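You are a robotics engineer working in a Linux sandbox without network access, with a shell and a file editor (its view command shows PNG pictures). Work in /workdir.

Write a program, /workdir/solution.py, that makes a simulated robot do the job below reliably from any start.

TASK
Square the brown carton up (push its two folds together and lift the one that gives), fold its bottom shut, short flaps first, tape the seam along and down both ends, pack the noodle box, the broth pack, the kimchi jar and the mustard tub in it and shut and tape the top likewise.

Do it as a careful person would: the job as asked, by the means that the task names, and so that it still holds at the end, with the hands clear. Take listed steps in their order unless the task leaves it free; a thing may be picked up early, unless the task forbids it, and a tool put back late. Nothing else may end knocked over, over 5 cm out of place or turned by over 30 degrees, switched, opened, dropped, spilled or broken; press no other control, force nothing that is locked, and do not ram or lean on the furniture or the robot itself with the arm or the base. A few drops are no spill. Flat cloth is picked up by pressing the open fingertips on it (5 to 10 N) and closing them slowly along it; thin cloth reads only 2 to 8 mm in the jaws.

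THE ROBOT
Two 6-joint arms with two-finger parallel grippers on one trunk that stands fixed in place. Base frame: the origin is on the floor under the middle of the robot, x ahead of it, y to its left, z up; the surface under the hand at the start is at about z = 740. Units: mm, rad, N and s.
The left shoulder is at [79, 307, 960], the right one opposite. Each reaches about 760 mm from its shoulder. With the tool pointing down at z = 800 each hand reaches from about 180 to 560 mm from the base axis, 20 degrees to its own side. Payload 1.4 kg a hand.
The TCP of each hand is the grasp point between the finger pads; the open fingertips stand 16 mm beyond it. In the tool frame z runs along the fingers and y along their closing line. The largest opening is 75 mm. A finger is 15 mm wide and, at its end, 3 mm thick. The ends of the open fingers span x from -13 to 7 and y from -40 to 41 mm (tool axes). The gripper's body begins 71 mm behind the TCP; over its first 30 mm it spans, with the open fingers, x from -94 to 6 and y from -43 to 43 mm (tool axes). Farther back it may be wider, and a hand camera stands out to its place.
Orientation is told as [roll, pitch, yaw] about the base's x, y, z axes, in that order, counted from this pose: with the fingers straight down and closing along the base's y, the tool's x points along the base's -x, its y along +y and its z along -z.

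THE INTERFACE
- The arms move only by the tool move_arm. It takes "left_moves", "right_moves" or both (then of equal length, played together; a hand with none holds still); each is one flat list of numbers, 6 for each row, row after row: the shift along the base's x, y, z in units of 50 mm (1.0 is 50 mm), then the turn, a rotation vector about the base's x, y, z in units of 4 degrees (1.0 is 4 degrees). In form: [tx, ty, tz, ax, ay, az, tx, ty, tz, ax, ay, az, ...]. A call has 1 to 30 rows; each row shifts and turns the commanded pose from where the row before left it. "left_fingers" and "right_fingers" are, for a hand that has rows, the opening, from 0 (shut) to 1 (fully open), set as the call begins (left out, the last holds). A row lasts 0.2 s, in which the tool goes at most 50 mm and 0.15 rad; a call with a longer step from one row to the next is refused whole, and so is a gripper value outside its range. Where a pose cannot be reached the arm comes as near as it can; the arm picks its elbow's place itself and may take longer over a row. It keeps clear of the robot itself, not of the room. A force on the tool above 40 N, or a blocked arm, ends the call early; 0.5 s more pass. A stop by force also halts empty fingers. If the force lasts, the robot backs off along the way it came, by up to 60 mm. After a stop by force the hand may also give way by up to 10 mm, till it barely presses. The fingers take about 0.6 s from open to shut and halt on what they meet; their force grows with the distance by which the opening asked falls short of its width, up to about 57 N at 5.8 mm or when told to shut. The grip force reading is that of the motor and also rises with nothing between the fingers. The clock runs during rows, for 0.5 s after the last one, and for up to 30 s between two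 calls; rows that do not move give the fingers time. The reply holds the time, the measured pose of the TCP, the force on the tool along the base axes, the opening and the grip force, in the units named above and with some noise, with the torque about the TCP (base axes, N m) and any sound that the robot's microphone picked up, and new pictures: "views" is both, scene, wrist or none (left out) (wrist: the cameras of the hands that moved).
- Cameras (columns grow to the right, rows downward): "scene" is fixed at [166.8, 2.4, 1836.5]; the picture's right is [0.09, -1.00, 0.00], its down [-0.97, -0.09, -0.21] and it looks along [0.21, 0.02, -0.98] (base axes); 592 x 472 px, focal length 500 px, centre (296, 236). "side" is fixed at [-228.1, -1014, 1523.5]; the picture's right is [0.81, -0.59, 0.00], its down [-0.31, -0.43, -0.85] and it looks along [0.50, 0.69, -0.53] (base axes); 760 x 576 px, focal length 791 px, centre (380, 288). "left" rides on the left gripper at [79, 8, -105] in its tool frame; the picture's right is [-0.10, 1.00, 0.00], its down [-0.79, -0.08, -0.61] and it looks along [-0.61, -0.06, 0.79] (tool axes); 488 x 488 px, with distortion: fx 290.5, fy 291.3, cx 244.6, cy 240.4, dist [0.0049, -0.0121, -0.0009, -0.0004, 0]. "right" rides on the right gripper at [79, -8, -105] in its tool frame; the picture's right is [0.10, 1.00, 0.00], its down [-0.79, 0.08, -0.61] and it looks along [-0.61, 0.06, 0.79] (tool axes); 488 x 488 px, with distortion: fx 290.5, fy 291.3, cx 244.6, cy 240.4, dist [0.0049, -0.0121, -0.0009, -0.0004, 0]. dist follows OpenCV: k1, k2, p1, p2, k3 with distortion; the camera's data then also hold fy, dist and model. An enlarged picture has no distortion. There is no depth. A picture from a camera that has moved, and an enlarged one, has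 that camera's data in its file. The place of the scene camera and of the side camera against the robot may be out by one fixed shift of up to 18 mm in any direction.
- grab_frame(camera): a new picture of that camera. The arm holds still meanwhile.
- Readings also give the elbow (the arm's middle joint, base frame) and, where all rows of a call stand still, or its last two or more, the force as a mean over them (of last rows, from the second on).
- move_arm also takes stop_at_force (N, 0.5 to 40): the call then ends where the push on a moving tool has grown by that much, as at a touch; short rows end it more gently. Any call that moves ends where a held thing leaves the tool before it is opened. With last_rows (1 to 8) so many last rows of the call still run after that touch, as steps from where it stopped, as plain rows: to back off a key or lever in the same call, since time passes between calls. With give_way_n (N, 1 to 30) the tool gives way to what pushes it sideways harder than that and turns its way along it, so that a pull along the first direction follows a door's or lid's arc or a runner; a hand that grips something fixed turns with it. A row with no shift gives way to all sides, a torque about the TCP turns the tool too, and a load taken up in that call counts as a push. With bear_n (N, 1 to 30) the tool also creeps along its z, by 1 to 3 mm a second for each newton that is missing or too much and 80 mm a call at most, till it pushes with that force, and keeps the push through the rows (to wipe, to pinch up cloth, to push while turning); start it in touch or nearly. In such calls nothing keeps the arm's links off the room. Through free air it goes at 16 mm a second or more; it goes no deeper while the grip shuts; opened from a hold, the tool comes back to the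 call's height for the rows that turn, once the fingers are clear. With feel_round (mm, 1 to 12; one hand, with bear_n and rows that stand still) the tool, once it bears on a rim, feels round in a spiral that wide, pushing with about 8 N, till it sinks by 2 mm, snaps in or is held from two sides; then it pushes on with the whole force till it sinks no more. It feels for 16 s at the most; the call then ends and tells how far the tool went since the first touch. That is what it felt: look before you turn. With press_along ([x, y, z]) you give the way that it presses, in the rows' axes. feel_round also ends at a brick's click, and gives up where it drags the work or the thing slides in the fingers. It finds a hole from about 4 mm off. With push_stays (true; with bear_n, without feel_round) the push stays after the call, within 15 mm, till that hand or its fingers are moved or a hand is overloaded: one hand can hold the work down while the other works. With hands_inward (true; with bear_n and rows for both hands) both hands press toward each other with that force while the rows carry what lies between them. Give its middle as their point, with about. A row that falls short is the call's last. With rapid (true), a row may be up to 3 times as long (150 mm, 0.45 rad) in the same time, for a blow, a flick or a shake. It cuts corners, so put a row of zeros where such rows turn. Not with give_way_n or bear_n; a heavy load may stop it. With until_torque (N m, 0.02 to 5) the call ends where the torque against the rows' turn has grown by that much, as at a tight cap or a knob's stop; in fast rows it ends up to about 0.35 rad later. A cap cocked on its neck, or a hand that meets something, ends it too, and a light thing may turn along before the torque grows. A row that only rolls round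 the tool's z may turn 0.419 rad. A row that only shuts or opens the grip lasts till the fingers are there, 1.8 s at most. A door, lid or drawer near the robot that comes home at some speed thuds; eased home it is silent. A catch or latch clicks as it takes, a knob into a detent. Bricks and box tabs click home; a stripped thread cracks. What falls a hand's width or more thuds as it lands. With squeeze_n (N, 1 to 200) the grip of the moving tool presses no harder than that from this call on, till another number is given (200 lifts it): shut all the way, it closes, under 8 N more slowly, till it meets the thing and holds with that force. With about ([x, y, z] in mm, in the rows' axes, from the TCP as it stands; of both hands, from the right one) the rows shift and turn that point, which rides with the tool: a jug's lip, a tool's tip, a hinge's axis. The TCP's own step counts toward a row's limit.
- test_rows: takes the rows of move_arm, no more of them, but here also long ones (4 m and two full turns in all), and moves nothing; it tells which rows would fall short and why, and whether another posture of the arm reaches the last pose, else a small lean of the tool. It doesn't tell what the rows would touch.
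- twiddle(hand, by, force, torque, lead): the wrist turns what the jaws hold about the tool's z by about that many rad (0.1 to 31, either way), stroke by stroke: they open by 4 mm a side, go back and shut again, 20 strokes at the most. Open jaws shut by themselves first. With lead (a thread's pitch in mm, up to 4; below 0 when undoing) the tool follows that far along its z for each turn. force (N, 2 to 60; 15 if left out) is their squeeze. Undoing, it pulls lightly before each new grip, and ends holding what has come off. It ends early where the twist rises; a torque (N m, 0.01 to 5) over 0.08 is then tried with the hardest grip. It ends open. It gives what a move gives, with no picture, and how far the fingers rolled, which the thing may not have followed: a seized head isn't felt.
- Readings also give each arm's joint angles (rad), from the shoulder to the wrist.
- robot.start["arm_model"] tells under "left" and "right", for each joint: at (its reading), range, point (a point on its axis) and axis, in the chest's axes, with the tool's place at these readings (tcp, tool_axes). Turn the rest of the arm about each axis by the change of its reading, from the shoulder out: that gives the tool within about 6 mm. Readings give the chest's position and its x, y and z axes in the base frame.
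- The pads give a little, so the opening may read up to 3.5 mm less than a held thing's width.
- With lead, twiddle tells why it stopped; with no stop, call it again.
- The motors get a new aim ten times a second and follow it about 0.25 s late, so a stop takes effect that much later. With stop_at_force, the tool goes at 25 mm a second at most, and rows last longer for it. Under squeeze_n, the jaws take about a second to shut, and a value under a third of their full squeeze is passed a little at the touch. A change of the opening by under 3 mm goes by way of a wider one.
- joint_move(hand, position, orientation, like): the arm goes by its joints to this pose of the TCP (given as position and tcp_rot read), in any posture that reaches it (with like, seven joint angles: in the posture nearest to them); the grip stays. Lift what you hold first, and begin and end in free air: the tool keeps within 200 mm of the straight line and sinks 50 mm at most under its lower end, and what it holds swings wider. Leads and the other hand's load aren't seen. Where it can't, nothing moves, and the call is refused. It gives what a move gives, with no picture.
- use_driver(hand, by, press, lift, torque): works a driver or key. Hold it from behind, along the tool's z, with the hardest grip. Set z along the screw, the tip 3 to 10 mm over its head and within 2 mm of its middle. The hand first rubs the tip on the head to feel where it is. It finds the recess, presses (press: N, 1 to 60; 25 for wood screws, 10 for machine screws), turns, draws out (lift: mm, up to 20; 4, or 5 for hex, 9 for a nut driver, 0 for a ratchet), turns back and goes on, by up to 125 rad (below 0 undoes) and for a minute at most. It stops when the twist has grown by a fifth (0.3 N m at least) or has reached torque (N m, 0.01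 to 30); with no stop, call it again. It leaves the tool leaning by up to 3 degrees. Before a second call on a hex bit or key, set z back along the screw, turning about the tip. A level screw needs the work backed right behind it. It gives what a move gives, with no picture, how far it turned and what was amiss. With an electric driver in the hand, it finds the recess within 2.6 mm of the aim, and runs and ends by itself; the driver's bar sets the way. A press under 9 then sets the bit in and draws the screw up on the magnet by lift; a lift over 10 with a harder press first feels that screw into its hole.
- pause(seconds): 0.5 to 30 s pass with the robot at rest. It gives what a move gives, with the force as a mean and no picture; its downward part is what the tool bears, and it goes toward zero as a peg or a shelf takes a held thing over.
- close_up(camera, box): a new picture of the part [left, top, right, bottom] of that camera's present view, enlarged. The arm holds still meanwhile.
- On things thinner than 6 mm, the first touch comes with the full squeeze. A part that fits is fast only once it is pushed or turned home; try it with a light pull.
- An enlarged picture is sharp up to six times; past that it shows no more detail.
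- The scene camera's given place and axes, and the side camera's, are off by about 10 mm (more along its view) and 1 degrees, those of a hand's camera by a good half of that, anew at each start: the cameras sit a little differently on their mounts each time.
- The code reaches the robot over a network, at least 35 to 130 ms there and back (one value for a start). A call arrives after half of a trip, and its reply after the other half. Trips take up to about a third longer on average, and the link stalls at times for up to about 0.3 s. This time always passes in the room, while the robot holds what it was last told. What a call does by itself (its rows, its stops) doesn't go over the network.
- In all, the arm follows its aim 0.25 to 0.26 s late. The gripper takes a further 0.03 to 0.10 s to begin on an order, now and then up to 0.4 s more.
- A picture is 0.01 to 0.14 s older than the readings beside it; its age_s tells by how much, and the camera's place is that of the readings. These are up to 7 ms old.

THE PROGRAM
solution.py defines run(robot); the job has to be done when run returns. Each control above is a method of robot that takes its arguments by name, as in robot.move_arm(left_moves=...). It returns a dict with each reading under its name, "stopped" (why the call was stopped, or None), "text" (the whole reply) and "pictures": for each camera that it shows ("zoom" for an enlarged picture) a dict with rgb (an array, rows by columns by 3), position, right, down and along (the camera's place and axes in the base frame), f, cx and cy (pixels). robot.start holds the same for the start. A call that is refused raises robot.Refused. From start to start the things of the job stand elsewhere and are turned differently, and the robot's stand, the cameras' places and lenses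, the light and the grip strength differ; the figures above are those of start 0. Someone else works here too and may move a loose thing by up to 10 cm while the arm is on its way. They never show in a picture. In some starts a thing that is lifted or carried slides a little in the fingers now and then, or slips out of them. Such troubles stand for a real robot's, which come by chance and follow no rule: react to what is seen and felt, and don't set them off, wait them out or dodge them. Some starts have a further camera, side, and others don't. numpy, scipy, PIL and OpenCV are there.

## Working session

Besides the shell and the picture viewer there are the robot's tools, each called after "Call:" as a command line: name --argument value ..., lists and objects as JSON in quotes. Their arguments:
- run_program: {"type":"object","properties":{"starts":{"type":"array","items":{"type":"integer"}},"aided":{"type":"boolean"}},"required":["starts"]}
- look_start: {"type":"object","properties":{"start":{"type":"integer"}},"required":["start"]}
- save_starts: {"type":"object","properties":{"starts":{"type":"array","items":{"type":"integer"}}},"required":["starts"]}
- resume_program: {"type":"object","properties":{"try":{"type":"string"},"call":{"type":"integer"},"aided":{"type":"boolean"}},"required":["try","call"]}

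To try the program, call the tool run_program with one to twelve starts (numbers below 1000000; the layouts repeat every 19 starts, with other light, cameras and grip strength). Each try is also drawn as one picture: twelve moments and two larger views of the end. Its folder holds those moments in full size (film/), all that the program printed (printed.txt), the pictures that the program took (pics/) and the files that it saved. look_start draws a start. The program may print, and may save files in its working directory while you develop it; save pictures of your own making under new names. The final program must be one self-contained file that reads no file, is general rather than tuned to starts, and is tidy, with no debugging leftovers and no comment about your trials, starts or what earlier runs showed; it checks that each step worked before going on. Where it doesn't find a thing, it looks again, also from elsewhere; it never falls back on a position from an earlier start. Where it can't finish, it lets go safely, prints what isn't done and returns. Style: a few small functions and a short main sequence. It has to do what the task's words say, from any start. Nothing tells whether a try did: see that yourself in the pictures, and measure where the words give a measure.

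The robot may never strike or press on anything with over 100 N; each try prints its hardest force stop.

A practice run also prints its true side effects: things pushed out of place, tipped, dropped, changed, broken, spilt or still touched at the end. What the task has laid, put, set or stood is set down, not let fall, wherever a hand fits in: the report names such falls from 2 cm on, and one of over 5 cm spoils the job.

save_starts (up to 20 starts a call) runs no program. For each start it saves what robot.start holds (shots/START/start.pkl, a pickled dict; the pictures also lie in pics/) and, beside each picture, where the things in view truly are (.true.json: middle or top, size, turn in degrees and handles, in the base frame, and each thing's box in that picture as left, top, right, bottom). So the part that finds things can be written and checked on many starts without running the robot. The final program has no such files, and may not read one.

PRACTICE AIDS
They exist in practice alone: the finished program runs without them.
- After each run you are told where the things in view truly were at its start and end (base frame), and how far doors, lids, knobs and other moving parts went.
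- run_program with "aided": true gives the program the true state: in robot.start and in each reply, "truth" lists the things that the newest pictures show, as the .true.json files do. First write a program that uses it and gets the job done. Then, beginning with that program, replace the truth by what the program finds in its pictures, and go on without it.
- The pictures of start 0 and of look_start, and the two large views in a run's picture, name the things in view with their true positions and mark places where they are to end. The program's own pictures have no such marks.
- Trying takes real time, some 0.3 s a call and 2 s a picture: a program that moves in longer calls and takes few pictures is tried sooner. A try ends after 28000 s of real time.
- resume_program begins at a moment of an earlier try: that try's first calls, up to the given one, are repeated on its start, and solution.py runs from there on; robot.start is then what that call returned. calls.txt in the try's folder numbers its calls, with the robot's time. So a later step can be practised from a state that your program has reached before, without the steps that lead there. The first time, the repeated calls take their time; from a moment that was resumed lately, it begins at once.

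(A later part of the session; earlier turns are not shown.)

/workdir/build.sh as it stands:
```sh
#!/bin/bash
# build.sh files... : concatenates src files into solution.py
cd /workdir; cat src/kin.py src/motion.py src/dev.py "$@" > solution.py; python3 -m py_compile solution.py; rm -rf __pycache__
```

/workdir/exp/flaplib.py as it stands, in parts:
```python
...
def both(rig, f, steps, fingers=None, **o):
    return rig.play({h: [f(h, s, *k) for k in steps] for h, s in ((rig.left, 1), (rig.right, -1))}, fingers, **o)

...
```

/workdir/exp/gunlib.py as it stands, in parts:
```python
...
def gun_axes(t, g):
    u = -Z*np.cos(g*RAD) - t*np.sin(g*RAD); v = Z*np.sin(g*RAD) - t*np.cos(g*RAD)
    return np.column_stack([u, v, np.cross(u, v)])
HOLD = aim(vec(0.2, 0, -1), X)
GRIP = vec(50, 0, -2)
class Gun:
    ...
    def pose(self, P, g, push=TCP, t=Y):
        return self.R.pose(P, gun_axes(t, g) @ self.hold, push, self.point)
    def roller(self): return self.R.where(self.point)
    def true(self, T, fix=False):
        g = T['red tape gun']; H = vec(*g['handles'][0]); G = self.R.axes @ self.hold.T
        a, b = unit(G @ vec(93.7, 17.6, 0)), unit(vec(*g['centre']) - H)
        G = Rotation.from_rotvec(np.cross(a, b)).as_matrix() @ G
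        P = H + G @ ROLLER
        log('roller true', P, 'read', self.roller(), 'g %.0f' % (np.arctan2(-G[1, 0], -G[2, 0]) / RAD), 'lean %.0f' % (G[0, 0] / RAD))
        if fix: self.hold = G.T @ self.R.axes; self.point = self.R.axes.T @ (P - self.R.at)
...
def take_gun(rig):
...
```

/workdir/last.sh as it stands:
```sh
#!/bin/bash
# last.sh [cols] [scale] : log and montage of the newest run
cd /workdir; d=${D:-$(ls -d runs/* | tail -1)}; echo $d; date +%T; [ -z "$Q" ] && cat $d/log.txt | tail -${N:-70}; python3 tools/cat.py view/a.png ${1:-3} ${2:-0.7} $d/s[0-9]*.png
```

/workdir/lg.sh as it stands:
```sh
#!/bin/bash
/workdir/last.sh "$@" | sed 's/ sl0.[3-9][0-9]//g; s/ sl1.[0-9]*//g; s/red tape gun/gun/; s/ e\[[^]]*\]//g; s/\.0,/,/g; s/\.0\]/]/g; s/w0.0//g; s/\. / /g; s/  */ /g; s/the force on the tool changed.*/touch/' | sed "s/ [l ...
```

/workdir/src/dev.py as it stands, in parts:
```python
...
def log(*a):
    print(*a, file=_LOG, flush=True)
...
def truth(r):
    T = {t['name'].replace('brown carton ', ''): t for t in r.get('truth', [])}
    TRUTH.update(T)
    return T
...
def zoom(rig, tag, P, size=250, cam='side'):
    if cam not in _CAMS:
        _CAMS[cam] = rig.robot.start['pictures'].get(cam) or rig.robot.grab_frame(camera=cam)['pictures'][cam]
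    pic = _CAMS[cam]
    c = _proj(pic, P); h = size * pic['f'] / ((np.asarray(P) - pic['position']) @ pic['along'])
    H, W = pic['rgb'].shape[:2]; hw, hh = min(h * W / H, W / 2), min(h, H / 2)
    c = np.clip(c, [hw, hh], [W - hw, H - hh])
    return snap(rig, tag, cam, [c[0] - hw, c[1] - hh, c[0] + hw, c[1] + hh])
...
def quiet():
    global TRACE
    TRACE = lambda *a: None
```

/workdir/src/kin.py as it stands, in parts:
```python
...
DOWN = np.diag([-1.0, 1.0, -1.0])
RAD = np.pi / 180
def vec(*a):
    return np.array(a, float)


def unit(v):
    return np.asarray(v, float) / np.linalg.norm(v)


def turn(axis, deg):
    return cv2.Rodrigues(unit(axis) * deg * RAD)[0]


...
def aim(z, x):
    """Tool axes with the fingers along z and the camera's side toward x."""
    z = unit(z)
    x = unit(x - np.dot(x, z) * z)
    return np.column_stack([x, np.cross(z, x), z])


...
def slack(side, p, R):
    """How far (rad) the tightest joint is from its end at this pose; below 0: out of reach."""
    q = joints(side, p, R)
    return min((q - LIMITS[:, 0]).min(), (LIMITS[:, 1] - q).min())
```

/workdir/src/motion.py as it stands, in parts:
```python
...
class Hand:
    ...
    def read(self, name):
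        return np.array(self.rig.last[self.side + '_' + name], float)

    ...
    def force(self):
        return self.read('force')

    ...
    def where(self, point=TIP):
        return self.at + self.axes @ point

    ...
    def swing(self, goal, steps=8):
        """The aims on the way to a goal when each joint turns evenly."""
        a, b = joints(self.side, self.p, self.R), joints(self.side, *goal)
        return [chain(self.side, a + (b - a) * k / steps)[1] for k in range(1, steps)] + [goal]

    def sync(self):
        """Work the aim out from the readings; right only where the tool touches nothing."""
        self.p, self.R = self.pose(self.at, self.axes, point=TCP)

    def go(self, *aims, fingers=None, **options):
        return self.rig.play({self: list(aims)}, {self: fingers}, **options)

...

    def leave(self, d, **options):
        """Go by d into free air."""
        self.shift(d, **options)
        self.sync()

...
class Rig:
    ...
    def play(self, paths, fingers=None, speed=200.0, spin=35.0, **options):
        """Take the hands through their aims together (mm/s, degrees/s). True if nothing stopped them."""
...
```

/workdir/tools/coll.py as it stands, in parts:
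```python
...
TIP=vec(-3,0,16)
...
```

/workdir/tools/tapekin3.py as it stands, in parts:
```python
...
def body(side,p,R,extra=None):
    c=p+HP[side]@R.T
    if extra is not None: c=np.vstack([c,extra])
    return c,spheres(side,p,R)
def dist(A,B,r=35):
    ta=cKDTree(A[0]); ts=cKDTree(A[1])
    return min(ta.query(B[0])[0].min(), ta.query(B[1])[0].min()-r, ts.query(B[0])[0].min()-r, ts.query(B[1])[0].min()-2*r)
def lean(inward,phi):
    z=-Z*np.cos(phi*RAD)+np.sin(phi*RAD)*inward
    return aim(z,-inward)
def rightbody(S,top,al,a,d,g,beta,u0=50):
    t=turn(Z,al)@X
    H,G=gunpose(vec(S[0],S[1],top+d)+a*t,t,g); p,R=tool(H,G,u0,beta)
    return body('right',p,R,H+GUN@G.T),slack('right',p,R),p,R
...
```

```bash
cd /workdir; cat > tools/t.py <<'EOF'
import sys; sys.path.insert(0,'/workdir/tools')
from tapekin3 import *
import itertools
def ori(t,s,phi,th,spin):
    n=np.cross(t,Z)
    z=unit(-Z-s*t*np.tan(phi*RAD)+n*np.tan(th*RAD))
    return turn(z,spin)@aim(z,-n)
for side,s in (('left',1),('right',-1)):
  for phi in (25,32):
   for spin in (0,-45,45):
    for th in (0,20,35,50):
        row=[]
        for al in (90,115,142):
            t=turn(Z,al)@X; m=9
            for S in ((400,-90),(400,-160),(460,-90),(460,-160)):
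                for z in (825,900):
                    R=ori(t,s,phi,th,spin); p=vec(*S,z)+s*114*t-R@TIP
                    m=min(m,slack(side,p,R))
            row.append(m)
        if max(row)>0.1: print(side,phi,spin,th,np.round(row,2))
EOF
python3 tools/t.py
```

```text
left 25 0 0 [0.08 0.77 0.21]
left 25 0 20 [0.86 0.72 0.03]
left 25 0 35 [ 0.85  0.63 -0.16]
left 25 0 50 [ 0.66  0.52 -0.45]
left 25 -45 0 [ 0.44  0.06 -0.62]
left 25 -45 20 [ 0.51 -0.07 -0.81]
left 25 -45 35 [ 0.43 -0.18 -1.01]
left 25 -45 50 [ 0.4  -0.3  -1.06]
left 25 45 0 [-0.21  0.69  0.78]
left 25 45 20 [0.78 0.88 0.6 ]
left 25 45 35 [0.9  0.92 0.32]
left 25 45 50 [ 0.73  0.71 -0.23]
left 32 0 0 [0.39 0.85 0.22]
left 32 0 20 [0.97 0.73 0.04]
left 32 0 35 [ 0.79  0.64 -0.16]
left 32 0 50 [ 0.6   0.53 -0.46]
left 32 -45 0 [ 0.6   0.06 -0.62]
left 32 -45 20 [ 0.49 -0.07 -0.8 ]
left 32 -45 35 [ 0.41 -0.17 -1.01]
left 32 -45 50 [ 0.35 -0.28 -1.06]
left 32 45 0 [0.31 0.91 0.86]
left 32 45 20 [0.91 0.85 0.82]
left 32 45 35 [0.84 0.79 0.55]
left 32 45 50 [0.67 0.75 0.1 ]
right 25 0 0 [ 0.22 -0.33 -0.44]
right 25 0 20 [ 0.75  0.29 -0.26]
right 25 0 35 [ 0.59  0.76 -0.21]
right 25 0 50 [0.33 0.72 0.55]
right 25 -45 0 [ 0.25 -0.36 -0.48]
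right 25 -45 20 [ 0.78  0.37 -0.28]
right 25 -45 35 [0.57 0.82 0.18]
right 25 -45 50 [0.3  0.63 0.56]
right 25 45 0 [ 0.26 -0.33 -0.43]
right 25 45 20 [ 0.78  0.3  -0.25]
right 25 45 35 [ 0.53  0.76 -0.21]
right 25 45 50 [0.27 0.72 0.49]
right 32 0 0 [ 0.2  -0.39 -0.52]
right 32 0 20 [ 0.72  0.13 -0.39]
right 32 0 35 [ 0.61  0.62 -0.22]
right 32 0 50 [0.34 0.71 0.28]
right 32 -45 0 [ 0.23 -0.41 -0.55]
right 32 -45 20 [ 0.75  0.23 -0.38]
right 32 -45 35 [ 0.57  0.68 -0.24]
right 32 -45 50 [0.32 0.69 0.42]
right 32 45 0 [ 0.23 -0.39 -0.5 ]
right 32 45 20 [ 0.75  0.14 -0.37]
right 32 45 35 [ 0.55  0.62 -0.21]
right 32 45 50 [0.29 0.68 0.21]
```

```bash
cd /workdir
cat > tools/t.py <<'EOF'
import sys; sys.path.insert(0,'/workdir/tools')
from tapekin3 import *
import itertools
for al in (138,145):
 for S in ((400,-90),(400,-150),(460,-90),(460,-150)):
  t=turn(Z,al)@X; n=np.cross(t,Z)
  path=((-85,12,20),(-40,12,20),(0,12,20),(40,12,25),(90,12,35),(126,12,48),(126,-42,48),(126,-42,30))
  en={top:[rightbody(S,top,al,*k,22) for k in path] for top in (859,931)}
  h1=min(slack('left',vec(*S,top)+10*t-lean(-t,58)@TIP,lean(-t,58)) for top in en)
  row=[]
  for d,phi in ((-120,58),(-105,58),(-90,58),(-105,48)):
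    R=lean(turn(Z,d)@X,phi); m=[];s=9
    for top in en:
        p=vec(*S,top)+0*t+55*n-R@TIP
        L=body('left',p,R); s=min(s,slack('left',p,R))
        m.append([dist(L,k[0]) for k in en[top]])
    m=np.min(m,0)
    row.append('%d/%d: sl%.2f min%.0f end%.0f'%(d,phi,s,m[:5].min(),m[5:].min()))
  print(al,S,'R %.2f hold1 %.2f'%(min(k[1] for top in en for k in en[top]),h1),' | '.join(row))
EOF
python3 tools/t.py
```

```text
138 (400, -90) R 0.60 hold1 0.92 -120/58: sl-0.21 min21 end42 | -105/58: sl0.56 min17 end35 | -90/58: sl0.71 min9 end27 | -105/48: sl0.51 min4 end32
138 (400, -150) R 0.47 hold1 1.16 -120/58: sl-0.21 min21 end42 | -105/58: sl0.60 min17 end35 | -90/58: sl0.78 min9 end27 | -105/48: sl0.34 min4 end32
138 (460, -90) R 0.71 hold1 1.11 -120/58: sl-0.25 min21 end42 | -105/58: sl0.08 min17 end35 | -90/58: sl0.67 min9 end27 | -105/48: sl-0.21 min4 end31
138 (460, -150) R 0.49 hold1 1.14 -120/58: sl-0.21 min21 end42 | -105/58: sl-0.21 min17 end35 | -90/58: sl0.59 min9 end27 | -105/48: sl-0.21 min4 end32
145 (400, -90) R 0.53 hold1 0.95 -120/58: sl-0.06 min24 end46 | -105/58: sl0.56 min19 end38 | -90/58: sl0.71 min12 end31 | -105/48: sl0.53 min9 end34
145 (400, -150) R 0.33 hold1 1.19 -120/58: sl-0.21 min24 end46 | -105/58: sl0.61 min19 end38 | -90/58: sl0.78 min12 end31 | -105/48: sl0.42 min9 end34
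145 (460, -90) R 0.55 hold1 1.13 -120/58: sl-0.25 min24 end46 | -105/58: sl0.21 min19 end38 | -90/58: sl0.67 min12 end31 | -105/48: sl-0.21 min9 end34
145 (460, -150) R 0.33 hold1 1.11 -120/58: sl-0.21 min24 end46 | -105/58: sl-0.21 min19 end38 | -90/58: sl0.65 min12 end31 | -105/48: sl-0.21 min9 end34
```

```bash
cd /workdir; python3 - <<'EOF'
import re
s=open('src/motion.py').read()
s=s.replace('''    def leave(self, d''','''    def bear(self, P, R, push, point=TIP, tries=6):
        """From P on, go the way of a push until something takes it; where the point then is, or None."""
        way = unit(push)
        for _ in range(tries):
            self.go(self.pose(P, R, push, point), speed=50)
            gone = (self.where(point) - P) @ way
            give = (self.p + self.R @ point - self.pose(P, R, point=point)[0] - self.pose(P, R, point=point)[1] @ point) @ way
            if gone < 0.35 * give:
                return self.where(point)
            P = P + gone * way

    def leave(self, d''')
open('src/motion.py','w').write(s)
g=open('exp/gunlib.py').read()
g=g.replace("HOLD = aim(vec(0.2, 0, -1), X)","HOLD = aim(vec(0.4, 0, -1), X)")
g=g.replace("def true(self, T, fix=False):","def true(self, T, fix=False, t=Y):").replace("np.arctan2(-G[1, 0], -G[2, 0])","np.arctan2(-G[:, 0] @ t, -G[2, 0])").replace("(G[0, 0] / RAD)","(G[:, 0] @ np.cross(t, Z) / RAD)")
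open('exp/gunlib.py','w').write(g)
EOF
cat > exp/boxlib.py <<'EOF'
class Box:
    def __init__(self, centre, azimuth, top):
        self.centre, self.azimuth, self.top = vec(*centre), azimuth, top
    @property
    def along(self): return turn(Z, self.azimuth) @ X
    @property
    def across(self): return np.cross(Z, self.along)
    def at(self, a=0, b=0, z=0): return vec(*self.centre, self.top + z) + a * self.along + b * self.across

def swivel(rig, box, centre, azimuth, force, look=None):
    def at(h, s, k, gap, push, z=-25):
        b = Box(box.centre + (vec(*centre) - box.centre) * k, box.azimuth + (azimuth - box.azimuth) * k, box.top)
        phi, th = (32, 15) if s > 0 else (27, np.interp(b.azimuth, (90, 145), (22, 52)))
        zt = unit(-Z - s * b.along * np.tan(phi * RAD) - b.across * np.tan(th * RAD))
        R = turn(zt, 25 * (s > 0)) @ aim(zt, b.across)
        return h.pose(b.at(s * (116 + gap), 0, z), R, -s * push * b.along)
    rig.play({h: h.swing(at(h, s, 0, 40, 0, 90)) for h, s in ((rig.left, 1), (rig.right, -1))}, {rig.left: 0, rig.right: 0})
    both(rig, at, [(0, 20, 0)])
    both(rig, at, [(0, 0, 0), (0, 0, force)], speed=40)
    if look: look('grip')
    both(rig, at, [(k / 6, 0, force) for k in range(1, 7)], speed=90)
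    if look: look('turned')
    mid = (rig.left.where() + rig.right.where()) / 2
    log('mid', mid, 'span', np.linalg.norm(rig.left.where() - rig.right.where()))
    both(rig, at, [(1, 0, 0), (1, 20, 0)], speed=50)
    both(rig, at, [(1, 40, 0, 90)])
    box.centre, box.azimuth = vec(*centre), azimuth
EOF
cat > exp/t4.py <<'EOF'
def run(robot):
    rig = Rig(robot); L, R = rig.left, rig.right
    box = Box((401, -86), 90, 927)
    def look(tag): 
        T, _ = zoom(rig, tag, box.at(0, 0, -40), 260, 'side')
        for n in ('front wall', 'back wall', 'left wall', 'right wall'):
            if n in T: log(n, T[n].get('centre'), T[n].get('yaw'))
    swivel(rig, box, (410, -120), 142, 4, look)
    look('done')
    L.go(*L.swing((vec(330, 250, 1020), DOWN)))
    R.go(*R.swing((vec(380, -400, 1000), DOWN)))
    gun = take_gun(rig)
    zoom(rig, 'gun', R.at, 300, 'side')
    t = box.along
    R.go(*R.swing(gun.pose(box.at(-60, 190, 110), 25, t=t), 12))
    R.go(gun.pose(box.at(-60, 125, 20), 15, t=t)); R.sync()
    T, _ = zoom(rig, 'up', box.at(0, 0, 60), 330, 'side')
    T = truth(robot.grab_frame(camera='right')) if 'red tape gun' not in T else T
    if 'red tape gun' in T: gun.true(T, t=t)
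    log(T['red tape gun'], T['brown carton'])
EOF
./build.sh exp/gunlib.py exp/flaplib.py exp/boxlib.py exp/t4.py; tail -3 runs/042_start6/calls.txt
```

```text
70 98.6 s pause
71 100.6 s move_arm
72 100.7 s close_up
```

Call:
resume_program --try "042_start6" --call 72 --aided true

```text
start 6: the program ran to its end; ended at 153 s after 33 calls; force stops 0; side effects: tape gun is still touched; picture: runs/052_start6/film.png
truly, at the start (base frame, mm): brown carton middle [396.0, -35.0, 742.0], turned -90.0 degrees; noodle box middle [411.0, 259.0, 757.0], turned -8.0 degrees; brown carton inside top [346.0, -35.0, 818.0], turned -90.0 degrees; broth pack middle [429.0, 158.0, 772.0], turned -113.0 degrees; kimchi jar middle [604.0, 205.0, 770.0], turned -64.0 degrees; mustard tub middle [568.0, 332.0, 760.0], turned -113.0 degrees; brown carton front bottom flap middle [302.0, -35.0, 742.0], turned to 0.0 degrees (shut 90.0, open 0.0); brown carton left bottom flap middle [306.0, 0.0, 748.0], turned to 0.0 degrees (shut 90.0, open 0.0); brown carton back bottom flap middle [301.0, -185.0, 751.0], turned to 0.0 degrees (shut 90.0, open 0.0); brown carton left wall middle [396.0, 0.0, 748.0], turned to 2.0 degrees (shut 90.0, open 0.0); brown carton right bottom flap middle [305.0, -220.0, 744.0], turned to -0.0 degrees (shut 90.0, open 0.0); brown carton back wall middle [395.0, -185.0, 751.0], turned to 178.0 degrees (shut 90.0, open 0.0); splash pan middle [375.0, 410.0, 749.0], turned -78.0 degrees; brown carton right wall middle [395.0, -221.0, 744.0], turned to 2.0 degrees (shut 90.0, open 0.0); brown carton left top flap middle [486.0, -1.0, 748.0], turned to 0.0 degrees (shut 90.0, open 0.0); brown carton front top flap middle [490.0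, -36.0, 742.0], turned to 0.0 degrees (shut 90.0, open 0.0)
truly, at the end (base frame, mm): brown carton middle [363.0, -184.0, 871.0], turned -34.0 degrees; noodle box middle [411.0, 259.0, 757.0], turned -8.0 degrees; brown carton inside top [406.0, -120.0, 921.0], turned -34.0 degrees; broth pack middle [432.0, 161.0, 772.0], turned -112.0 degrees; kimchi jar middle [604.0, 205.0, 770.0], turned -64.0 degrees; mustard tub middle [568.0, 332.0, 760.0], turned -113.0 degrees; red tape gun middle [385.0, -269.0, 1094.0], turned -43.0 degrees; brown carton front bottom flap middle [379.0, -160.0, 952.0], turned to 49.6 degrees (shut 90.0, open 0.0); brown carton right bottom flap middle [471.0, -162.0, 920.0], turned to 94.5 degrees (shut 90.0, open 0.0); brown carton back bottom flap middle [438.0, -84.0, 953.0], turned to 48.3 degrees (shut 90.0, open 0.0); brown carton left bottom flap middle [346.0, -82.0, 922.0], turned to 91.8 degrees (shut 90.0, open 0.0); brown carton right wall middle [501.0, -184.0, 871.0], turned to 87.4 degrees (shut 90.0, open 0.0); brown carton left wall middle [316.0, -59.0, 871.0], turned to 87.4 degrees (shut 90.0, open 0.0); splash pan middle [375.0, 410.0, 749.0], turned -78.0 degrees; brown carton back wall middle [454.0, -60.0, 871.0], turned to 92.6 degrees (shut 90.0, open 0.0); brown carton front top flap middle [363.0, -184.0, 778.0], turned to -0.3 degrees (shut 90.0, open 0.0)
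truly, parts that move: brown carton front bottom flap turns from 90 (shut) to 0 (open) degrees: 0 at the start, 0 to 49.6 on the way, 49.6 at the end; brown carton left bottom flap turns from 90 (shut) to 0 (open) degrees: 0 at the start, 0 to 91.8 on the way, 91.8 at the end; brown carton back bottom flap turns from 90 (shut) to 0 (open) degrees: 0 at the start, 0 to 48.3 on the way, 48.3 at the end; brown carton left wall turns from 90 (shut) to 0 (open) degrees: 2 at the start, 2 to 88.8 on the way, 87.4 at the end; brown carton right bottom flap turns from 90 (shut) to 0 (open) degrees: -0 at the start, -0 to 94.5 on the way, 94.5 at the end; brown carton back wall turns from 90 (shut) to 0 (open) degrees: 178 at the start, 91.2 to 178 on the way, 92.6 at the end; brown carton right wall turns from 90 (shut) to 0 (open) degrees: 2 at the start, 2 to 88.8 on the way, 87.4 at the end; brown carton left top flap turns from 90 (shut) to 0 (open) degrees: 0 at the start, 0 to 0 on the way, 0 at the end
```

```bash
cd /workdir; W=200 ./lg.sh 3 0.6 | cut -c1-220 | tail -52
```

```text
runs/052_start6
23:48:19
 t102.9 l p[ 395 80 1032] er0.6 F[ 1 -1 1.] | r p[ 394 -247 1029] er0.4 F[-3 0 -0.] 
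 t104.1 l p[395 61 918] er0.5 F[ 1 -1 1.] | r p[ 394 -229 916] er0.5 F[ 0 -0 1.] 
 t105.7 l p[395 38 916] er2.8 F[-1 5 -1.] | r p[ 392 -207 915] er3.2 F[ 0 -5 1.] 
TRUTH grip rW=87 bW=93 lB=92 rB=94 fB=50 bB=48 bT=1 brown carton [324, -86, 871] yaw-89.0 tilt90 gun [490, -385, 769] yaw-1.0 tilt0
back wall [478, -91, 871] None
right wall [402, -200, 871] None
 t108.8 l p[309 -49 916] er4.3 F[-4 4 -0.] | r p[ 496 -202 912] er4.3 F[ 2 -2 1.] 
TRUTH turned rW=87 bW=93 lB=92 rB=94 fB=50 bB=48 bT=1 brown carton [363, -184, 872] yaw-34.0 tilt90
back wall [454, -60, 872] None
right wall [501, -184, 871] None
mid [ 410.6 -119.4 904.2] span 227.9857244265362
 t110.4 l p[293 -37 915] er0.5 F[ 0 -1 0.] | r p[ 511 -216 910] er0.4 F[-2 0 0.] 
 t111.5 l p[ 276 -25 1030] er0.5 F[-0 1 -1.] | r p[ 527 -228 1026] er0.5 F[-2 1 -1.] sl0.09 
TRUTH done rW=87 lW=87 bW=93 lB=92 rB=94 fB=50 bB=48 brown carton [363, -184, 871] yaw-34.0 tilt90 gun [490, -385, 769] yaw-1.0 tilt0
back wall [454, -60, 871] None
left wall [316, -59, 871] None
right wall [501, -184, 871] None
 t114.2 l p[ 332 251 1021] er0.2 F[-1 -1 -0.] sl0.04 
 t118.0 r p[ 382 -400 1001] er0.7 F[ 3 -0 1.] sl0.05 
 t119.0 r p[ 380 -397 933] er0.3 F[ 1 -0 0.] w59.9 
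right 16 True
 t120.3 r p[ 421 -401 842] er0.2 F[ 1 -0 0.] w59.9 
 t121.9 r p[ 422 -401 773] er0.3 F[-0 0 0.] w59.9 
 t123.8 r p[ 422 -401 772] er0.3 F[ 1 -0 1.] w21.8 
 t124.9 r p[ 417 -400 783] er1.4 F[-2 0 -4.] w21.8 
 t127.6 r p[ 476 -474 784] er1.3 F[ 3 -1 -5.] w21.8 
 t128.6 r p[ 480 -472 771] er0.6 F[-1 1 4.] w21.8 
 t130.2 r p[ 479 -472 770] er0.1 F[-1 1 0.] w59.9 
 t131.4 r p[ 478 -471 870] er0.4 F[-0 0 -0.] w59.9 
 t136.4 r p[ 478 -473 869] er0.3 F[1 0 1.] w59.9 sl0.26 
right 16 True
 t137.8 r p[ 499 -449 838] er0.3 F[-1 1 0.] w59.9 
 t139.4 r p[ 500 -448 767] er0.3 F[-1 2 -0.] w59.9 
 t141.4 r p[ 501 -447 767] er0.3 F[-1 0 0.] w21.8 
 t143.6 r p[ 495 -453 910] er2.1 F[-0 1 -5.] w21.8 
TRUTH gun rW=87 lW=87 lB=92 rB=94 fB=50 bB=48 brown carton [363, -184, 871] yaw-34.0 tilt90 gun [499, -405, 909] yaw57.0 tilt2
 t150.3 r p[ 338 -308 1180] er2.7 F[-0 -1 -3.] w21.8 
 t152.1 r p[ 302 -278 1216] er5.0 F[ 0 1 -5.] w21.8 
 t153.2 r p[ 366 -247 1130] er4.7 F[-1 1 -6.] w21.8 
TRUTH up rW=87 lW=87 bW=93 lB=92 rB=94 fB=50 bB=48 brown carton [363, -184, 871] yaw-34.0 tilt90 gun [385, -269, 1094] yaw-43.0 tilt88
roller true [ 374.9 -263.9 944.6] read [ 375 -252.1 942.6] g 16 lean -1
{'name': 'gun', 'centre': [385, -269, 1094], 'size': [307, 125, 58], 'yaw': -43, 'tilt': 88, 'foot_top_z': [929, 1260], 'handles': [[352, -241, 1179]]} {'name': 'brown carton', 'centre': [363, -184, 8
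(692, 1368, 3)
```

View /workdir/view/a.png

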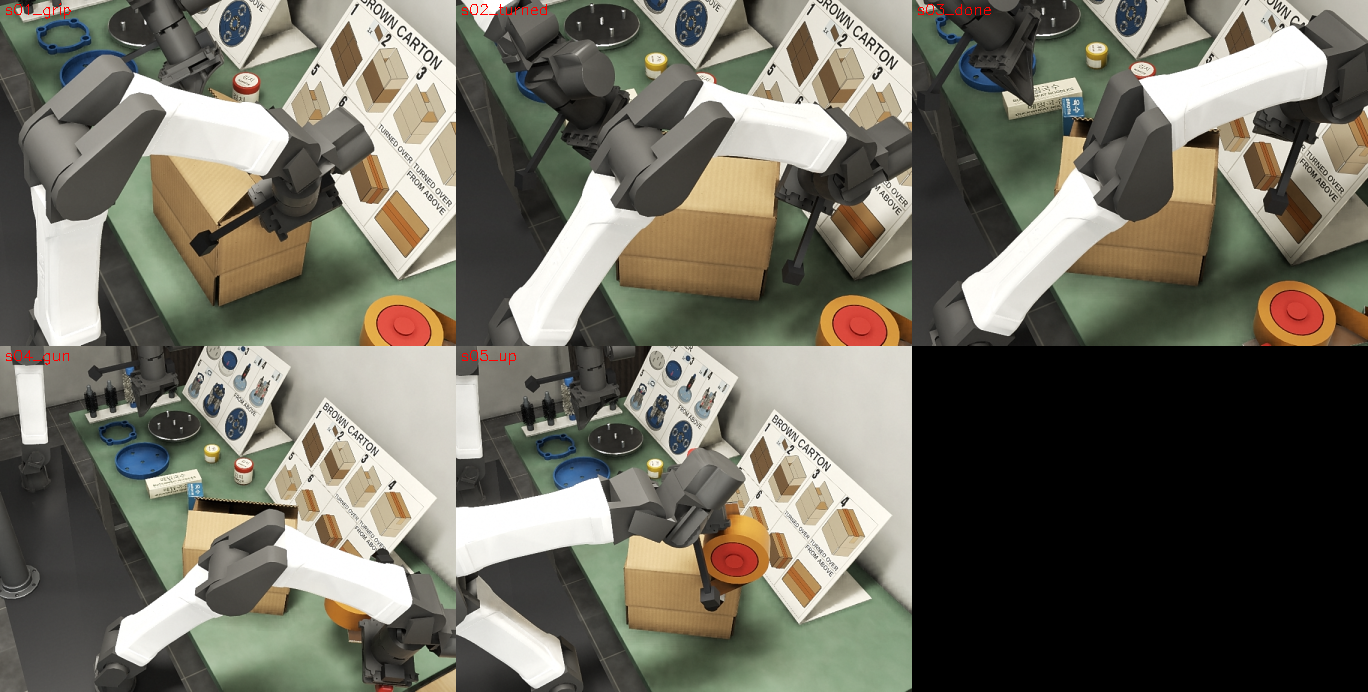

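```bash
cd /workdir; cat > exp/tapelib.py <<'EOF'
def heard(rig): return ' '.join(l for l in rig.last['text'].split('\n') if 'heard' in l)
def hold1(rig, box, a=10, force=18):
    L = rig.left
    R = lean(-box.along, 58)
    L.go(*L.swing(L.pose(box.at(a, 0, 110), R)), fingers=1)
    L.go(L.pose(box.at(a, 0, 55), R), L.pose(box.at(a, 0, 25), R, -5 * Z), L.pose(box.at(a, 0, 12), R, -10 * Z), speed=60)
    L.go(L.pose(box.at(a, 0, 5), R, -force * Z), fingers=0.55, speed=20)
def hold2(rig, box, force=20):
    L = rig.left
    R1, R2 = lean(-box.along, 58), lean(turn(Z, -97) @ X, 60)
    L.go(L.pose(box.at(10, 0, 5), R1), L.pose(box.at(10, 0, 35), R1), speed=80)
    L.go(L.pose(box.at(0, -58, 30), R2), fingers=0.3)
    L.go(L.pose(box.at(0, -58, 6), R2), L.pose(box.at(0, -58, 5), R2, -force * Z), speed=50)

def tape(rig, gun, box, look):
    R = rig.right
    def axes(g): return gun_axes(box.along, g) @ gun.hold
    def go(*steps, **o): R.go(*[R.pose(P, axes(g), point=gun.point) for P, g in steps], **o)
    def local(P): 
        d = P - box.at()
        return vec(d @ box.along, d @ box.across, d[2])
    sides = []
    for a in (50, -70):
        go((box.at(a, 130, -18), 20))
        P = R.bear(box.at(a, 118, -18), axes(20), -2.5 * box.across, gun.point)
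        sides.append(P); log('side', local(P), R.force)
        go((P + 15 * box.across, 20), speed=80)
    look('side')
    d = sides[0] - sides[1]
    seam = Box(box.centre, np.degrees(np.arctan2(d[1], d[0])), box.top)
    seam.centre = seam.centre + (((sides[0] - seam.at()) @ seam.across - HALFGUN - 78.5) * seam.across)[:2]
    box = seam; log('seam', box.centre, box.azimuth)
    def run_along(points, normal, force=6.5):
        drift = np.zeros(3)
        for P, g in points:
            P = P + ((gun.roller() - P) @ normal) * normal
            R.go(R.pose(P - drift, axes(g), -force * normal, gun.point), speed=60)
            drift += 0.6 * ((gun.roller() - P) @ box.across) * box.across
            log('  at', local(gun.roller()), 'want', local(P), 'F', vec(R.force @ box.along, R.force @ box.across, R.force[2]), heard(rig), rig.last['stopped'] or '')
    go((box.at(-160, 90, -10), 10), (box.at(-160, 0, -40), 10))
    P = R.bear(box.at(-135, 0, -40), axes(10), 2.5 * box.along, gun.point)
    log('wall', local(P)); a0 = local(P)[0] + 123.5
    run_along([(box.at(0, 0, z), 10) for z in (-42, -33, -24, -15, -7)], -box.along)
    look('wall')
    go((box.at(a0 - 126, 0, -5), 10), (box.at(a0 - 126, 0, 22), 14), (box.at(a0 - 106, 0, 24), 18), speed=70)
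    P = R.bear(box.at(a0 - 106, 0, 15), axes(18), -3 * Z, gun.point)
    log('top', local(P), heard(rig))
    run_along([(box.at(a0 + a), 18) for a in (-106, -95, -84, -73)], Z)
    look('top1')
    hold2(rig, box)
    run_along([(box.at(a0 + a), np.interp(a, (20, 105), (18, 40))) for a in range(-60, 110, 15)], Z)
    look('top2')
    z0 = local(P)[2] - 13
    go((box.at(a0 + 108, 0, z0 + 17), 40), (box.at(a0 + 135, 0, z0 + 17), 48), (box.at(a0 + 135, 0, z0 - 6), 50), speed=70)
    P = R.bear(box.at(a0 + 127, 0, z0 - 6), axes(50), -2.5 * box.along, gun.point)
    log('end', local(P), heard(rig))
    run_along([(box.at(0, 0, z0 + z), 50) for z in (-7, -16, -25, -34, -43)], box.along)
    look('end')
    return box, a0, z0
HALFGUN = 29
EOF
cat > exp/t5.py <<'EOF'
def run(robot):
    rig = Rig(robot); L, R = rig.left, rig.right
    box = Box((410, -120), 142, 927)
    gun = Gun(R)
    def look(tag):
        T, _ = zoom(rig, tag, box.at(0, 0, 0), 200, 'scene')
        if 'red tape gun' in T: gun.true(T, t=box.along)
    hold1(rig, box)
    quiet()
    tape(rig, gun, box, look)
EOF
./build.sh exp/gunlib.py exp/flaplib.py exp/boxlib.py exp/tapelib.py exp/t5.py; tail -2 runs/052_start6/calls.txt
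```

```text
104 153.2 s move_arm
105 153.3 s close_up
```

Call:
resume_program --try "052_start6" --call 105 --aided true

```text
start 6: the program crashed; ended at 192 s after 30 calls; force stops 0; side effects: carton back bottom is still touched; carton front bottom is still touched; tape gun is still touched; picture: runs/053_start6/film.png
truly, at the start (base frame, mm): brown carton middle [396.0, -35.0, 742.0], turned -90.0 degrees; noodle box middle [411.0, 259.0, 757.0], turned -8.0 degrees; brown carton inside top [346.0, -35.0, 818.0], turned -90.0 degrees; broth pack middle [429.0, 158.0, 772.0], turned -113.0 degrees; kimchi jar middle [604.0, 205.0, 770.0], turned -64.0 degrees; mustard tub middle [568.0, 332.0, 760.0], turned -113.0 degrees; brown carton front bottom flap middle [302.0, -35.0, 742.0], turned to 0.0 degrees (shut 90.0, open 0.0); brown carton left bottom flap middle [306.0, 0.0, 748.0], turned to 0.0 degrees (shut 90.0, open 0.0); brown carton back bottom flap middle [301.0, -185.0, 751.0], turned to 0.0 degrees (shut 90.0, open 0.0); brown carton left wall middle [396.0, 0.0, 748.0], turned to 2.0 degrees (shut 90.0, open 0.0); brown carton right bottom flap middle [305.0, -220.0, 744.0], turned to -0.0 degrees (shut 90.0, open 0.0); brown carton back wall middle [395.0, -185.0, 751.0], turned to 178.0 degrees (shut 90.0, open 0.0); splash pan middle [375.0, 410.0, 749.0], turned -78.0 degrees; brown carton right wall middle [395.0, -221.0, 744.0], turned to 2.0 degrees (shut 90.0, open 0.0); brown carton left top flap middle [486.0, -1.0, 748.0], turned to 0.0 degrees (shut 90.0, open 0.0); brown carton front top flap middle [490.0, -36.0, 742.0], turned to 0.0 degrees (shut 90.0, open 0.0)
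truly, at the end (base frame, mm): brown carton middle [325.0, -156.0, 871.0], turned -29.0 degrees; noodle box middle [411.0, 259.0, 757.0], turned -8.0 degrees; brown carton inside top [362.0, -89.0, 921.0], turned -29.0 degrees; broth pack middle [432.0, 161.0, 772.0], turned -112.0 degrees; kimchi jar middle [604.0, 205.0, 770.0], turned -64.0 degrees; mustard tub middle [568.0, 332.0, 760.0], turned -113.0 degrees; brown carton front bottom flap middle [343.0, -122.0, 927.0], turned to 90.4 degrees (shut 90.0, open 0.0); brown carton back bottom flap middle [387.0, -58.0, 927.0], turned to 90.4 degrees (shut 90.0, open 0.0); brown carton right bottom flap middle [430.0, -125.0, 920.0], turned to 94.5 degrees (shut 90.0, open 0.0); red tape gun middle [494.0, -169.0, 1040.0], turned -50.0 degrees; brown carton left bottom flap middle [300.0, -56.0, 922.0], turned to 91.8 degrees (shut 90.0, open 0.0); brown carton back wall middle [405.0, -25.0, 871.0], turned to 92.6 degrees (shut 90.0, open 0.0); brown carton right wall middle [463.0, -145.0, 871.0], turned to 87.4 degrees (shut 90.0, open 0.0); brown carton left wall middle [267.0, -36.0, 871.0], turned to 87.4 degrees (shut 90.0, open 0.0); brown carton front top flap middle [325.0, -156.0, 778.0], turned to -0.7 degrees (shut 90.0, open 0.0); brown carton right top flap middle [463.0, -145.0, 781.0], turned to -0.0 degrees (shut 90.0, open 0.0)
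truly, parts that move: brown carton front bottom flap turns from 90 (shut) to 0 (open) degrees: 0 at the start, 0 to 90.4 on the way, 90.4 at the end; brown carton left bottom flap turns from 90 (shut) to 0 (open) degrees: 0 at the start, 0 to 91.8 on the way, 91.8 at the end; brown carton back bottom flap turns from 90 (shut) to 0 (open) degrees: 0 at the start, 0 to 90.4 on the way, 90.4 at the end; brown carton left wall turns from 90 (shut) to 0 (open) degrees: 2 at the start, 2 to 88.8 on the way, 87.4 at the end; brown carton right bottom flap turns from 90 (shut) to 0 (open) degrees: -0 at the start, -0 to 94.5 on the way, 94.5 at the end; brown carton back wall turns from 90 (shut) to 0 (open) degrees: 178 at the start, 91.2 to 178 on the way, 92.6 at the end; brown carton right wall turns from 90 (shut) to 0 (open) degrees: 2 at the start, 2 to 88.8 on the way, 87.4 at the end; brown carton left top flap turns from 90 (shut) to 0 (open) degrees: 0 at the start, 0 to 0 on the way, 0 at the end
Traceback (most recent call last):
  File "solution.py", line 464, in run
    tape(rig, gun, box, look)
    ~~~~^^^^^^^^^^^^^^^^^^^^^
  File "solution.py", line 441, in tape
    log('top', local(P), heard(rig))
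               ~~~~~^^^
  File "solution.py", line 414, in local
    d = P - box.at()
        ~~^~~~~~~~~~
TypeError: unsupported operand type(s) for -: 'NoneType' and 'float'
```

```bash
cd /workdir; W=200 ./lg.sh 3 0.8 | cut -c1-220 | tail -62
```

```text
runs/053_start6
23:53:00
 t157.1 l p[ 386 -106 1045] er0.8 F[-2 1 -1.] w75.1 
 t160.3 l p[ 385 -103 941] er8.4 F[-0 1 9.] w75.1 
 t163.1 l p[ 382 -102 930] er15.2 F[-0 0 17.] w41.1 
side [ 45.5 97 -12.1] [-1.9 -2.1 -4.3]
side [-71.5 87.3 -12.8] [-3 -2.3 -6.3]
TRUTH side rW=87 lW=87 bW=93 lB=92 rB=94 fB=90 bB=90 fT=-2 brown carton [364, -182, 871] yaw-34.0 tilt90 gun [403, -249, 1071] yaw-45.0 tilt87
roller true [ 404.9 -257.7 921.3] read [ 405.4 -244.6 916.9] g 23 lean -3
seam [ 418 -107.8] 146.76426551579326
wall [-111.6 -0.6 -38.5]
 at [-92.9 -0.7 -40.2] want [-111.6 0 -42 ] F [-5.6 -0.6 -3.7] heard: rip 
 at [-72.1 -0.9 -32.5] want [-92.9 -0 -33 ] F [-6 -0.7 -3.9] heard: rip 
 at [-53.3 -0.8 -22.9] want [-72.1 0 -24 ] F [-6.4 -0.6 -3 ] 
 at [-52.1 -1.3 -12.6] want [-53.3 -0 -15 ] F [-8.4 0.2 -3.7] heard: rip 
 at [-51.4 -2.1 -2.6] want [-52.1 -0 -7 ] F [-7 0.2 -3.2] 
TRUTH wall rW=87 lW=87 bW=93 lB=92 rB=94 fB=90 bB=90 fT=-1 brown carton [325, -156, 871] yaw-29.0 tilt90 gun [486, -158, 1076] yaw-41.0 tilt88
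roller true [ 468.5 -154.3 926.7] read [ 462.1 -134.2 924.4] g 14 lean -1
(378, 1422, 3)
```

View /workdir/view/a.png

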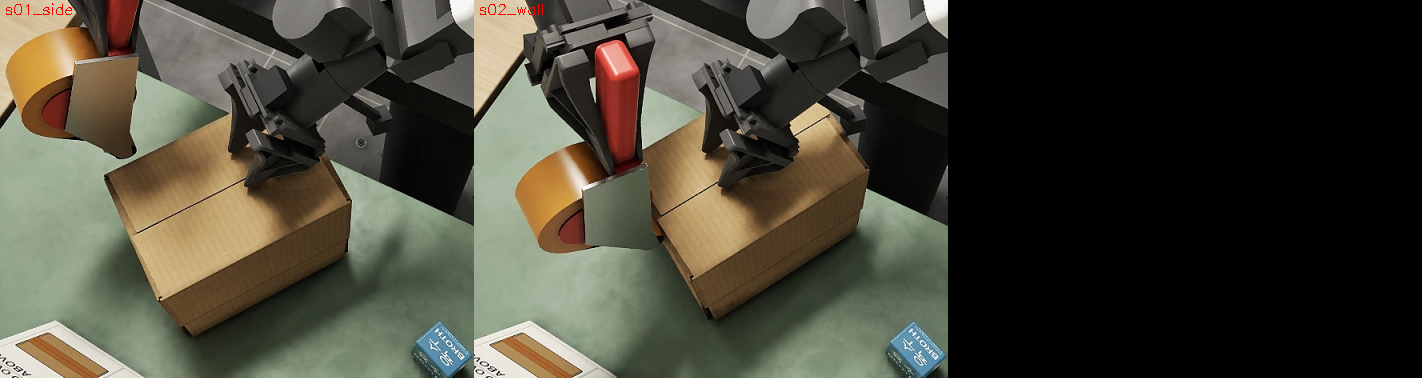

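```bash
cd /workdir; cat > exp/t6.py <<'EOF'
def run(robot):
    rig = Rig(robot); L, R = rig.left, rig.right
    box = Box((410, -120), 144, 927)
    gun = Gun(R)
    quiet()
    def axes(g): return gun_axes(box.along, g) @ gun.hold
    def go(*steps, **o): R.go(*[R.pose(P, axes(g), point=gun.point) for P, g in steps], **o)
    def local(P): 
        d = P - box.at()
        return vec(d @ box.along, d @ box.across, d[2])
    def lf(F): return vec(F @ box.along, F @ box.across, F[2])
    RL = lean(-box.along, 42); a = 20
    L.go(*L.swing(L.pose(box.at(a, 0, 110), RL)), fingers=1)
    L.go(L.pose(box.at(a, 0, 55), RL), L.pose(box.at(a, 0, 25), RL, -5 * Z), L.pose(box.at(a, 0, 12), RL, -10 * Z), speed=60)
    L.go(L.pose(box.at(a, 0, 5), RL, -15 * Z), fingers=0.55, speed=20)
    go((box.at(-160, 110, 0), 10), (box.at(-160, -12, -30), 10))
    P = R.bear(box.at(-135, -12, -30), axes(10), 2.5 * box.along, gun.point)
    for hold in (26, 17):
        L.go(L.pose(box.at(a, 0, 5), RL, -hold * Z), speed=40)
        for F in (3, 4, 5, 6, 7, 8, 9):
            P = P + ((gun.roller() - P) @ box.along) * box.along
            R.go(R.pose(P, axes(10), F * box.along, gun.point), speed=60)
            s = heard(rig)
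            rig.last = robot.pause(seconds=1)
            log(hold, F, local(gun.roller()), lf(R.force), 'L', local(L.where()), lf(L.force), s, heard(rig))
            if (gun.roller() - P) @ box.along > 8: break
        R.go(R.pose(gun.roller(), axes(10), 2 * box.along, gun.point), speed=60)
        zoom(rig, 'h', box.at(), 200, 'scene')
EOF
./build.sh exp/gunlib.py exp/flaplib.py exp/boxlib.py exp/tapelib.py exp/t6.py
```

```text
(no output)
```

Call:
resume_program --try "052_start6" --call 105

```text
start 6: the program ran to its end; ended at 206 s after 41 calls; force stops 0; side effects: carton back bottom is still touched; carton front bottom is still touched; tape gun is still touched; picture: runs/054_start6/film.png
truly, at the start (base frame, mm): brown carton middle [396.0, -35.0, 742.0], turned -90.0 degrees; noodle box middle [411.0, 259.0, 757.0], turned -8.0 degrees; brown carton inside top [346.0, -35.0, 818.0], turned -90.0 degrees; broth pack middle [429.0, 158.0, 772.0], turned -113.0 degrees; kimchi jar middle [604.0, 205.0, 770.0], turned -64.0 degrees; mustard tub middle [568.0, 332.0, 760.0], turned -113.0 degrees; brown carton front bottom flap middle [302.0, -35.0, 742.0], turned to 0.0 degrees (shut 90.0, open 0.0); brown carton left bottom flap middle [306.0, 0.0, 748.0], turned to 0.0 degrees (shut 90.0, open 0.0); brown carton back bottom flap middle [301.0, -185.0, 751.0], turned to 0.0 degrees (shut 90.0, open 0.0); brown carton left wall middle [396.0, 0.0, 748.0], turned to 2.0 degrees (shut 90.0, open 0.0); brown carton right bottom flap middle [305.0, -220.0, 744.0], turned to -0.0 degrees (shut 90.0, open 0.0); brown carton back wall middle [395.0, -185.0, 751.0], turned to 178.0 degrees (shut 90.0, open 0.0); splash pan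 middle [375.0, 410.0, 749.0], turned -78.0 degrees; brown carton right wall middle [395.0, -221.0, 744.0], turned to 2.0 degrees (shut 90.0, open 0.0); brown carton left top flap middle [486.0, -1.0, 748.0], turned to 0.0 degrees (shut 90.0, open 0.0); brown carton front top flap middle [490.0, -36.0, 742.0], turned to 0.0 degrees (shut 90.0, open 0.0)
truly, at the end (base frame, mm): brown carton middle [360.0, -178.0, 871.0], turned -33.0 degrees; noodle box middle [411.0, 259.0, 757.0], turned -8.0 degrees; brown carton inside top [402.0, -114.0, 921.0], turned -33.0 degrees; broth pack middle [432.0, 161.0, 772.0], turned -112.0 degrees; kimchi jar middle [604.0, 205.0, 770.0], turned -64.0 degrees; mustard tub middle [568.0, 332.0, 760.0], turned -113.0 degrees; brown carton left bottom flap middle [343.0, -77.0, 922.0], turned to 91.8 degrees (shut 90.0, open 0.0); brown carton front bottom flap middle [381.0, -147.0, 927.0], turned to 90.4 degrees (shut 90.0, open 0.0); red tape gun middle [523.0, -187.0, 1059.0], turned -46.0 degrees; brown carton back bottom flap middle [429.0, -86.0, 927.0], turned to 90.4 degrees (shut 90.0, open 0.0); brown carton left wall middle [312.0, -54.0, 871.0], turned to 87.4 degrees (shut 90.0, open 0.0); brown carton right bottom flap middle [467.0, -156.0, 920.0], turned to 94.4 degrees (shut 90.0, open 0.0); brown carton back wall middle [450.0, -54.0, 871.0], turned to 92.6 degrees (shut 90.0, open 0.0); brown carton right wall middle [498.0, -178.0, 871.0], turned to 87.4 degrees (shut 90.0, open 0.0); brown carton left top flap middle [312.0, -54.0, 781.0], turned to 0.0 degrees (shut 90.0, open 0.0); brown carton front top flap middle [360.0, -178.0, 778.0], turned to 0.9 degrees (shut 90.0, open 0.0)
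truly, parts that move: brown carton front bottom flap turns from 90 (shut) to 0 (open) degrees: 0 at the start, 0 to 90.4 on the way, 90.4 at the end; brown carton left bottom flap turns from 90 (shut) to 0 (open) degrees: 0 at the start, 0 to 91.8 on the way, 91.8 at the end; brown carton back bottom flap turns from 90 (shut) to 0 (open) degrees: 0 at the start, 0 to 90.4 on the way, 90.4 at the end; brown carton left wall turns from 90 (shut) to 0 (open) degrees: 2 at the start, 2 to 87.5 on the way, 87.4 at the end; brown carton right bottom flap turns from 90 (shut) to 0 (open) degrees: -0 at the start, -0 to 94.5 on the way, 94.4 at the end; brown carton back wall turns from 90 (shut) to 0 (open) degrees: 178 at the start, 92.5 to 178 on the way, 92.6 at the end; brown carton right wall turns from 90 (shut) to 0 (open) degrees: 2 at the start, 2 to 87.5 on the way, 87.4 at the end; brown carton left top flap turns from 90 (shut) to 0 (open) degrees: 0 at the start, 0 to 0 on the way, 0 at the end
```

```bash
cd /workdir; W=200 ./lg.sh 3 0.8 | cut -c1-220 | tail -62
```

```text
runs/054_start6
23:56:29
26 3 [-109.9 -13.4 -25.6] [-3.3 -0.2 -4 ] L [32.3 3.2 -4.4] [-0.3 0 20.7] 
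26 4 [-108.9 -13.4 -25 ] [-5.3 -1.1 -3.9] L [32.4 3.3 -4.4] [-1 0.2 20.1] heard: rip 
26 5 [-107.9 -13.2 -25.2] [-5.9 0.3 -4 ] L [32.4 3.3 -4.4] [-0.9 -0 21.2] 
26 6 [-106.1 -14 -24.3] [-6.3 1.2 -5.8] L [32.6 3.2 -4.5] [-0.3 0 20.9] 
26 7 [-104.9 -13.8 -24.5] [-7.4 0.6 -5 ] L [32.8 3.2 -4.5] [-0.3 0.4 20.9] 
26 8 [-102.3 -14.6 -24.2] [-9.2 -0.6 -4.1] L [33.7 2.9 -5.4] [ 0.9 0.1 21.9] 
26 9 [-96.2 -14.5 -23.9] [-9.4 -0.3 -4.5] L [37.4 2.2 -7.4] [ 0.9 0.4 21.6] 
TRUTH h 
17 3 [-102.8 -15.6 -22.3] [-2.5 0.3 -3.3] L [34.1 2.2 -1.2] [ 3.7 -0.4 19 ] 
17 4 [-102.2 -15.1 -22.5] [-4.1 -0.4 -3.6] L [34.1 2.2 -1.2] [ 3.4 -1.3 18.6] 
17 5 [-101 -14.6 -22.4] [-4.5 0.4 -4.8] L [33.9 1.8 -1.2] [ 4.8 -1.3 17.9] 
17 6 [-100.1 -14.6 -23 ] [-6 0.1 -5.1] L [34 1.7 -1.2] [ 4.6 0.7 18.1] 
17 7 [-99.2 -14.6 -22.8] [-8.5 -0 -4.9] L [34 1.7 -1.2] [ 4.7 -0.8 18.4] 
17 8 [-98.1 -14.6 -22.5] [-9.7 0.1 -3.6] L [34.1 1.8 -1.2] [ 4.2 -0.7 19.2] 
17 9 [-95.7 -15.3 -23.1] [-10.8 -0.2 -3.1] L [34.1 1.8 -1.2] [ 4 -0.6 17.9] 
TRUTH h 
(378, 1422, 3)
```

```bash
cd /workdir
python3 - <<'EOF'
s=open('exp/tapelib.py').read()
a=s.index('def hold1'); b=s.index('def tape(')
s=s[:a]+'''def hold1(rig, box, a=20, force=22):
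    L = rig.left
    R = lean(-box.along, 42)
    L.go(*L.swing(L.pose(box.at(a, 0, 110), R)), fingers=1)
    L.go(L.pose(box.at(a, 0, 55), R), L.pose(box.at(a, 0, 25), R, -5 * Z), L.pose(box.at(a, 0, 12), R, -10 * Z), speed=60)
    L.go(L.pose(box.at(a, 0, 0), R, -force * Z), fingers=0.55, speed=25)
R2 = lean(turn(Z, -97) @ X, 42)
def unhold(rig, box):
    L = rig.left
    R1 = lean(-box.along, 42)
    L.go(L.pose(box.at(20, 0, 0), R1), L.pose(box.at(20, 0, 35), R1), L.pose(box.at(-20, -125, 35), R2), speed=120)
def hold2(rig, box, force=22):
    L = rig.left
    L.go(L.pose(box.at(-35, -20, 25), R2))
    L.go(L.pose(box.at(-35, -20, 2), R2), L.pose(box.at(-35, -20, 0), R2, -force * Z), speed=50)

'''+s[b:]
s=s.replace('''    hold2(rig, box)
    run_along([(box.at(a0 + a), np.interp(a, (20, 105), (18, 40))) for a in range(-60, 110, 15)], Z)
''','''    unhold(rig, box)
    run_along([(box.at(a0 + a), np.interp(a, (-20, 55), (18, 40))) for a in range(-57, 56, 16)], Z)
    look('mid')
    hold2(rig, box)
    run_along([(box.at(a0 + a), 40) for a in (68, 81, 94, 106)], Z)
''').replace('HALFGUN = 29','HALFGUN = 23')
open('exp/tapelib.py','w').write(s)
EOF
./build.sh exp/gunlib.py exp/flaplib.py exp/boxlib.py exp/tapelib.py exp/t5.py
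```

```text
(no output)
```

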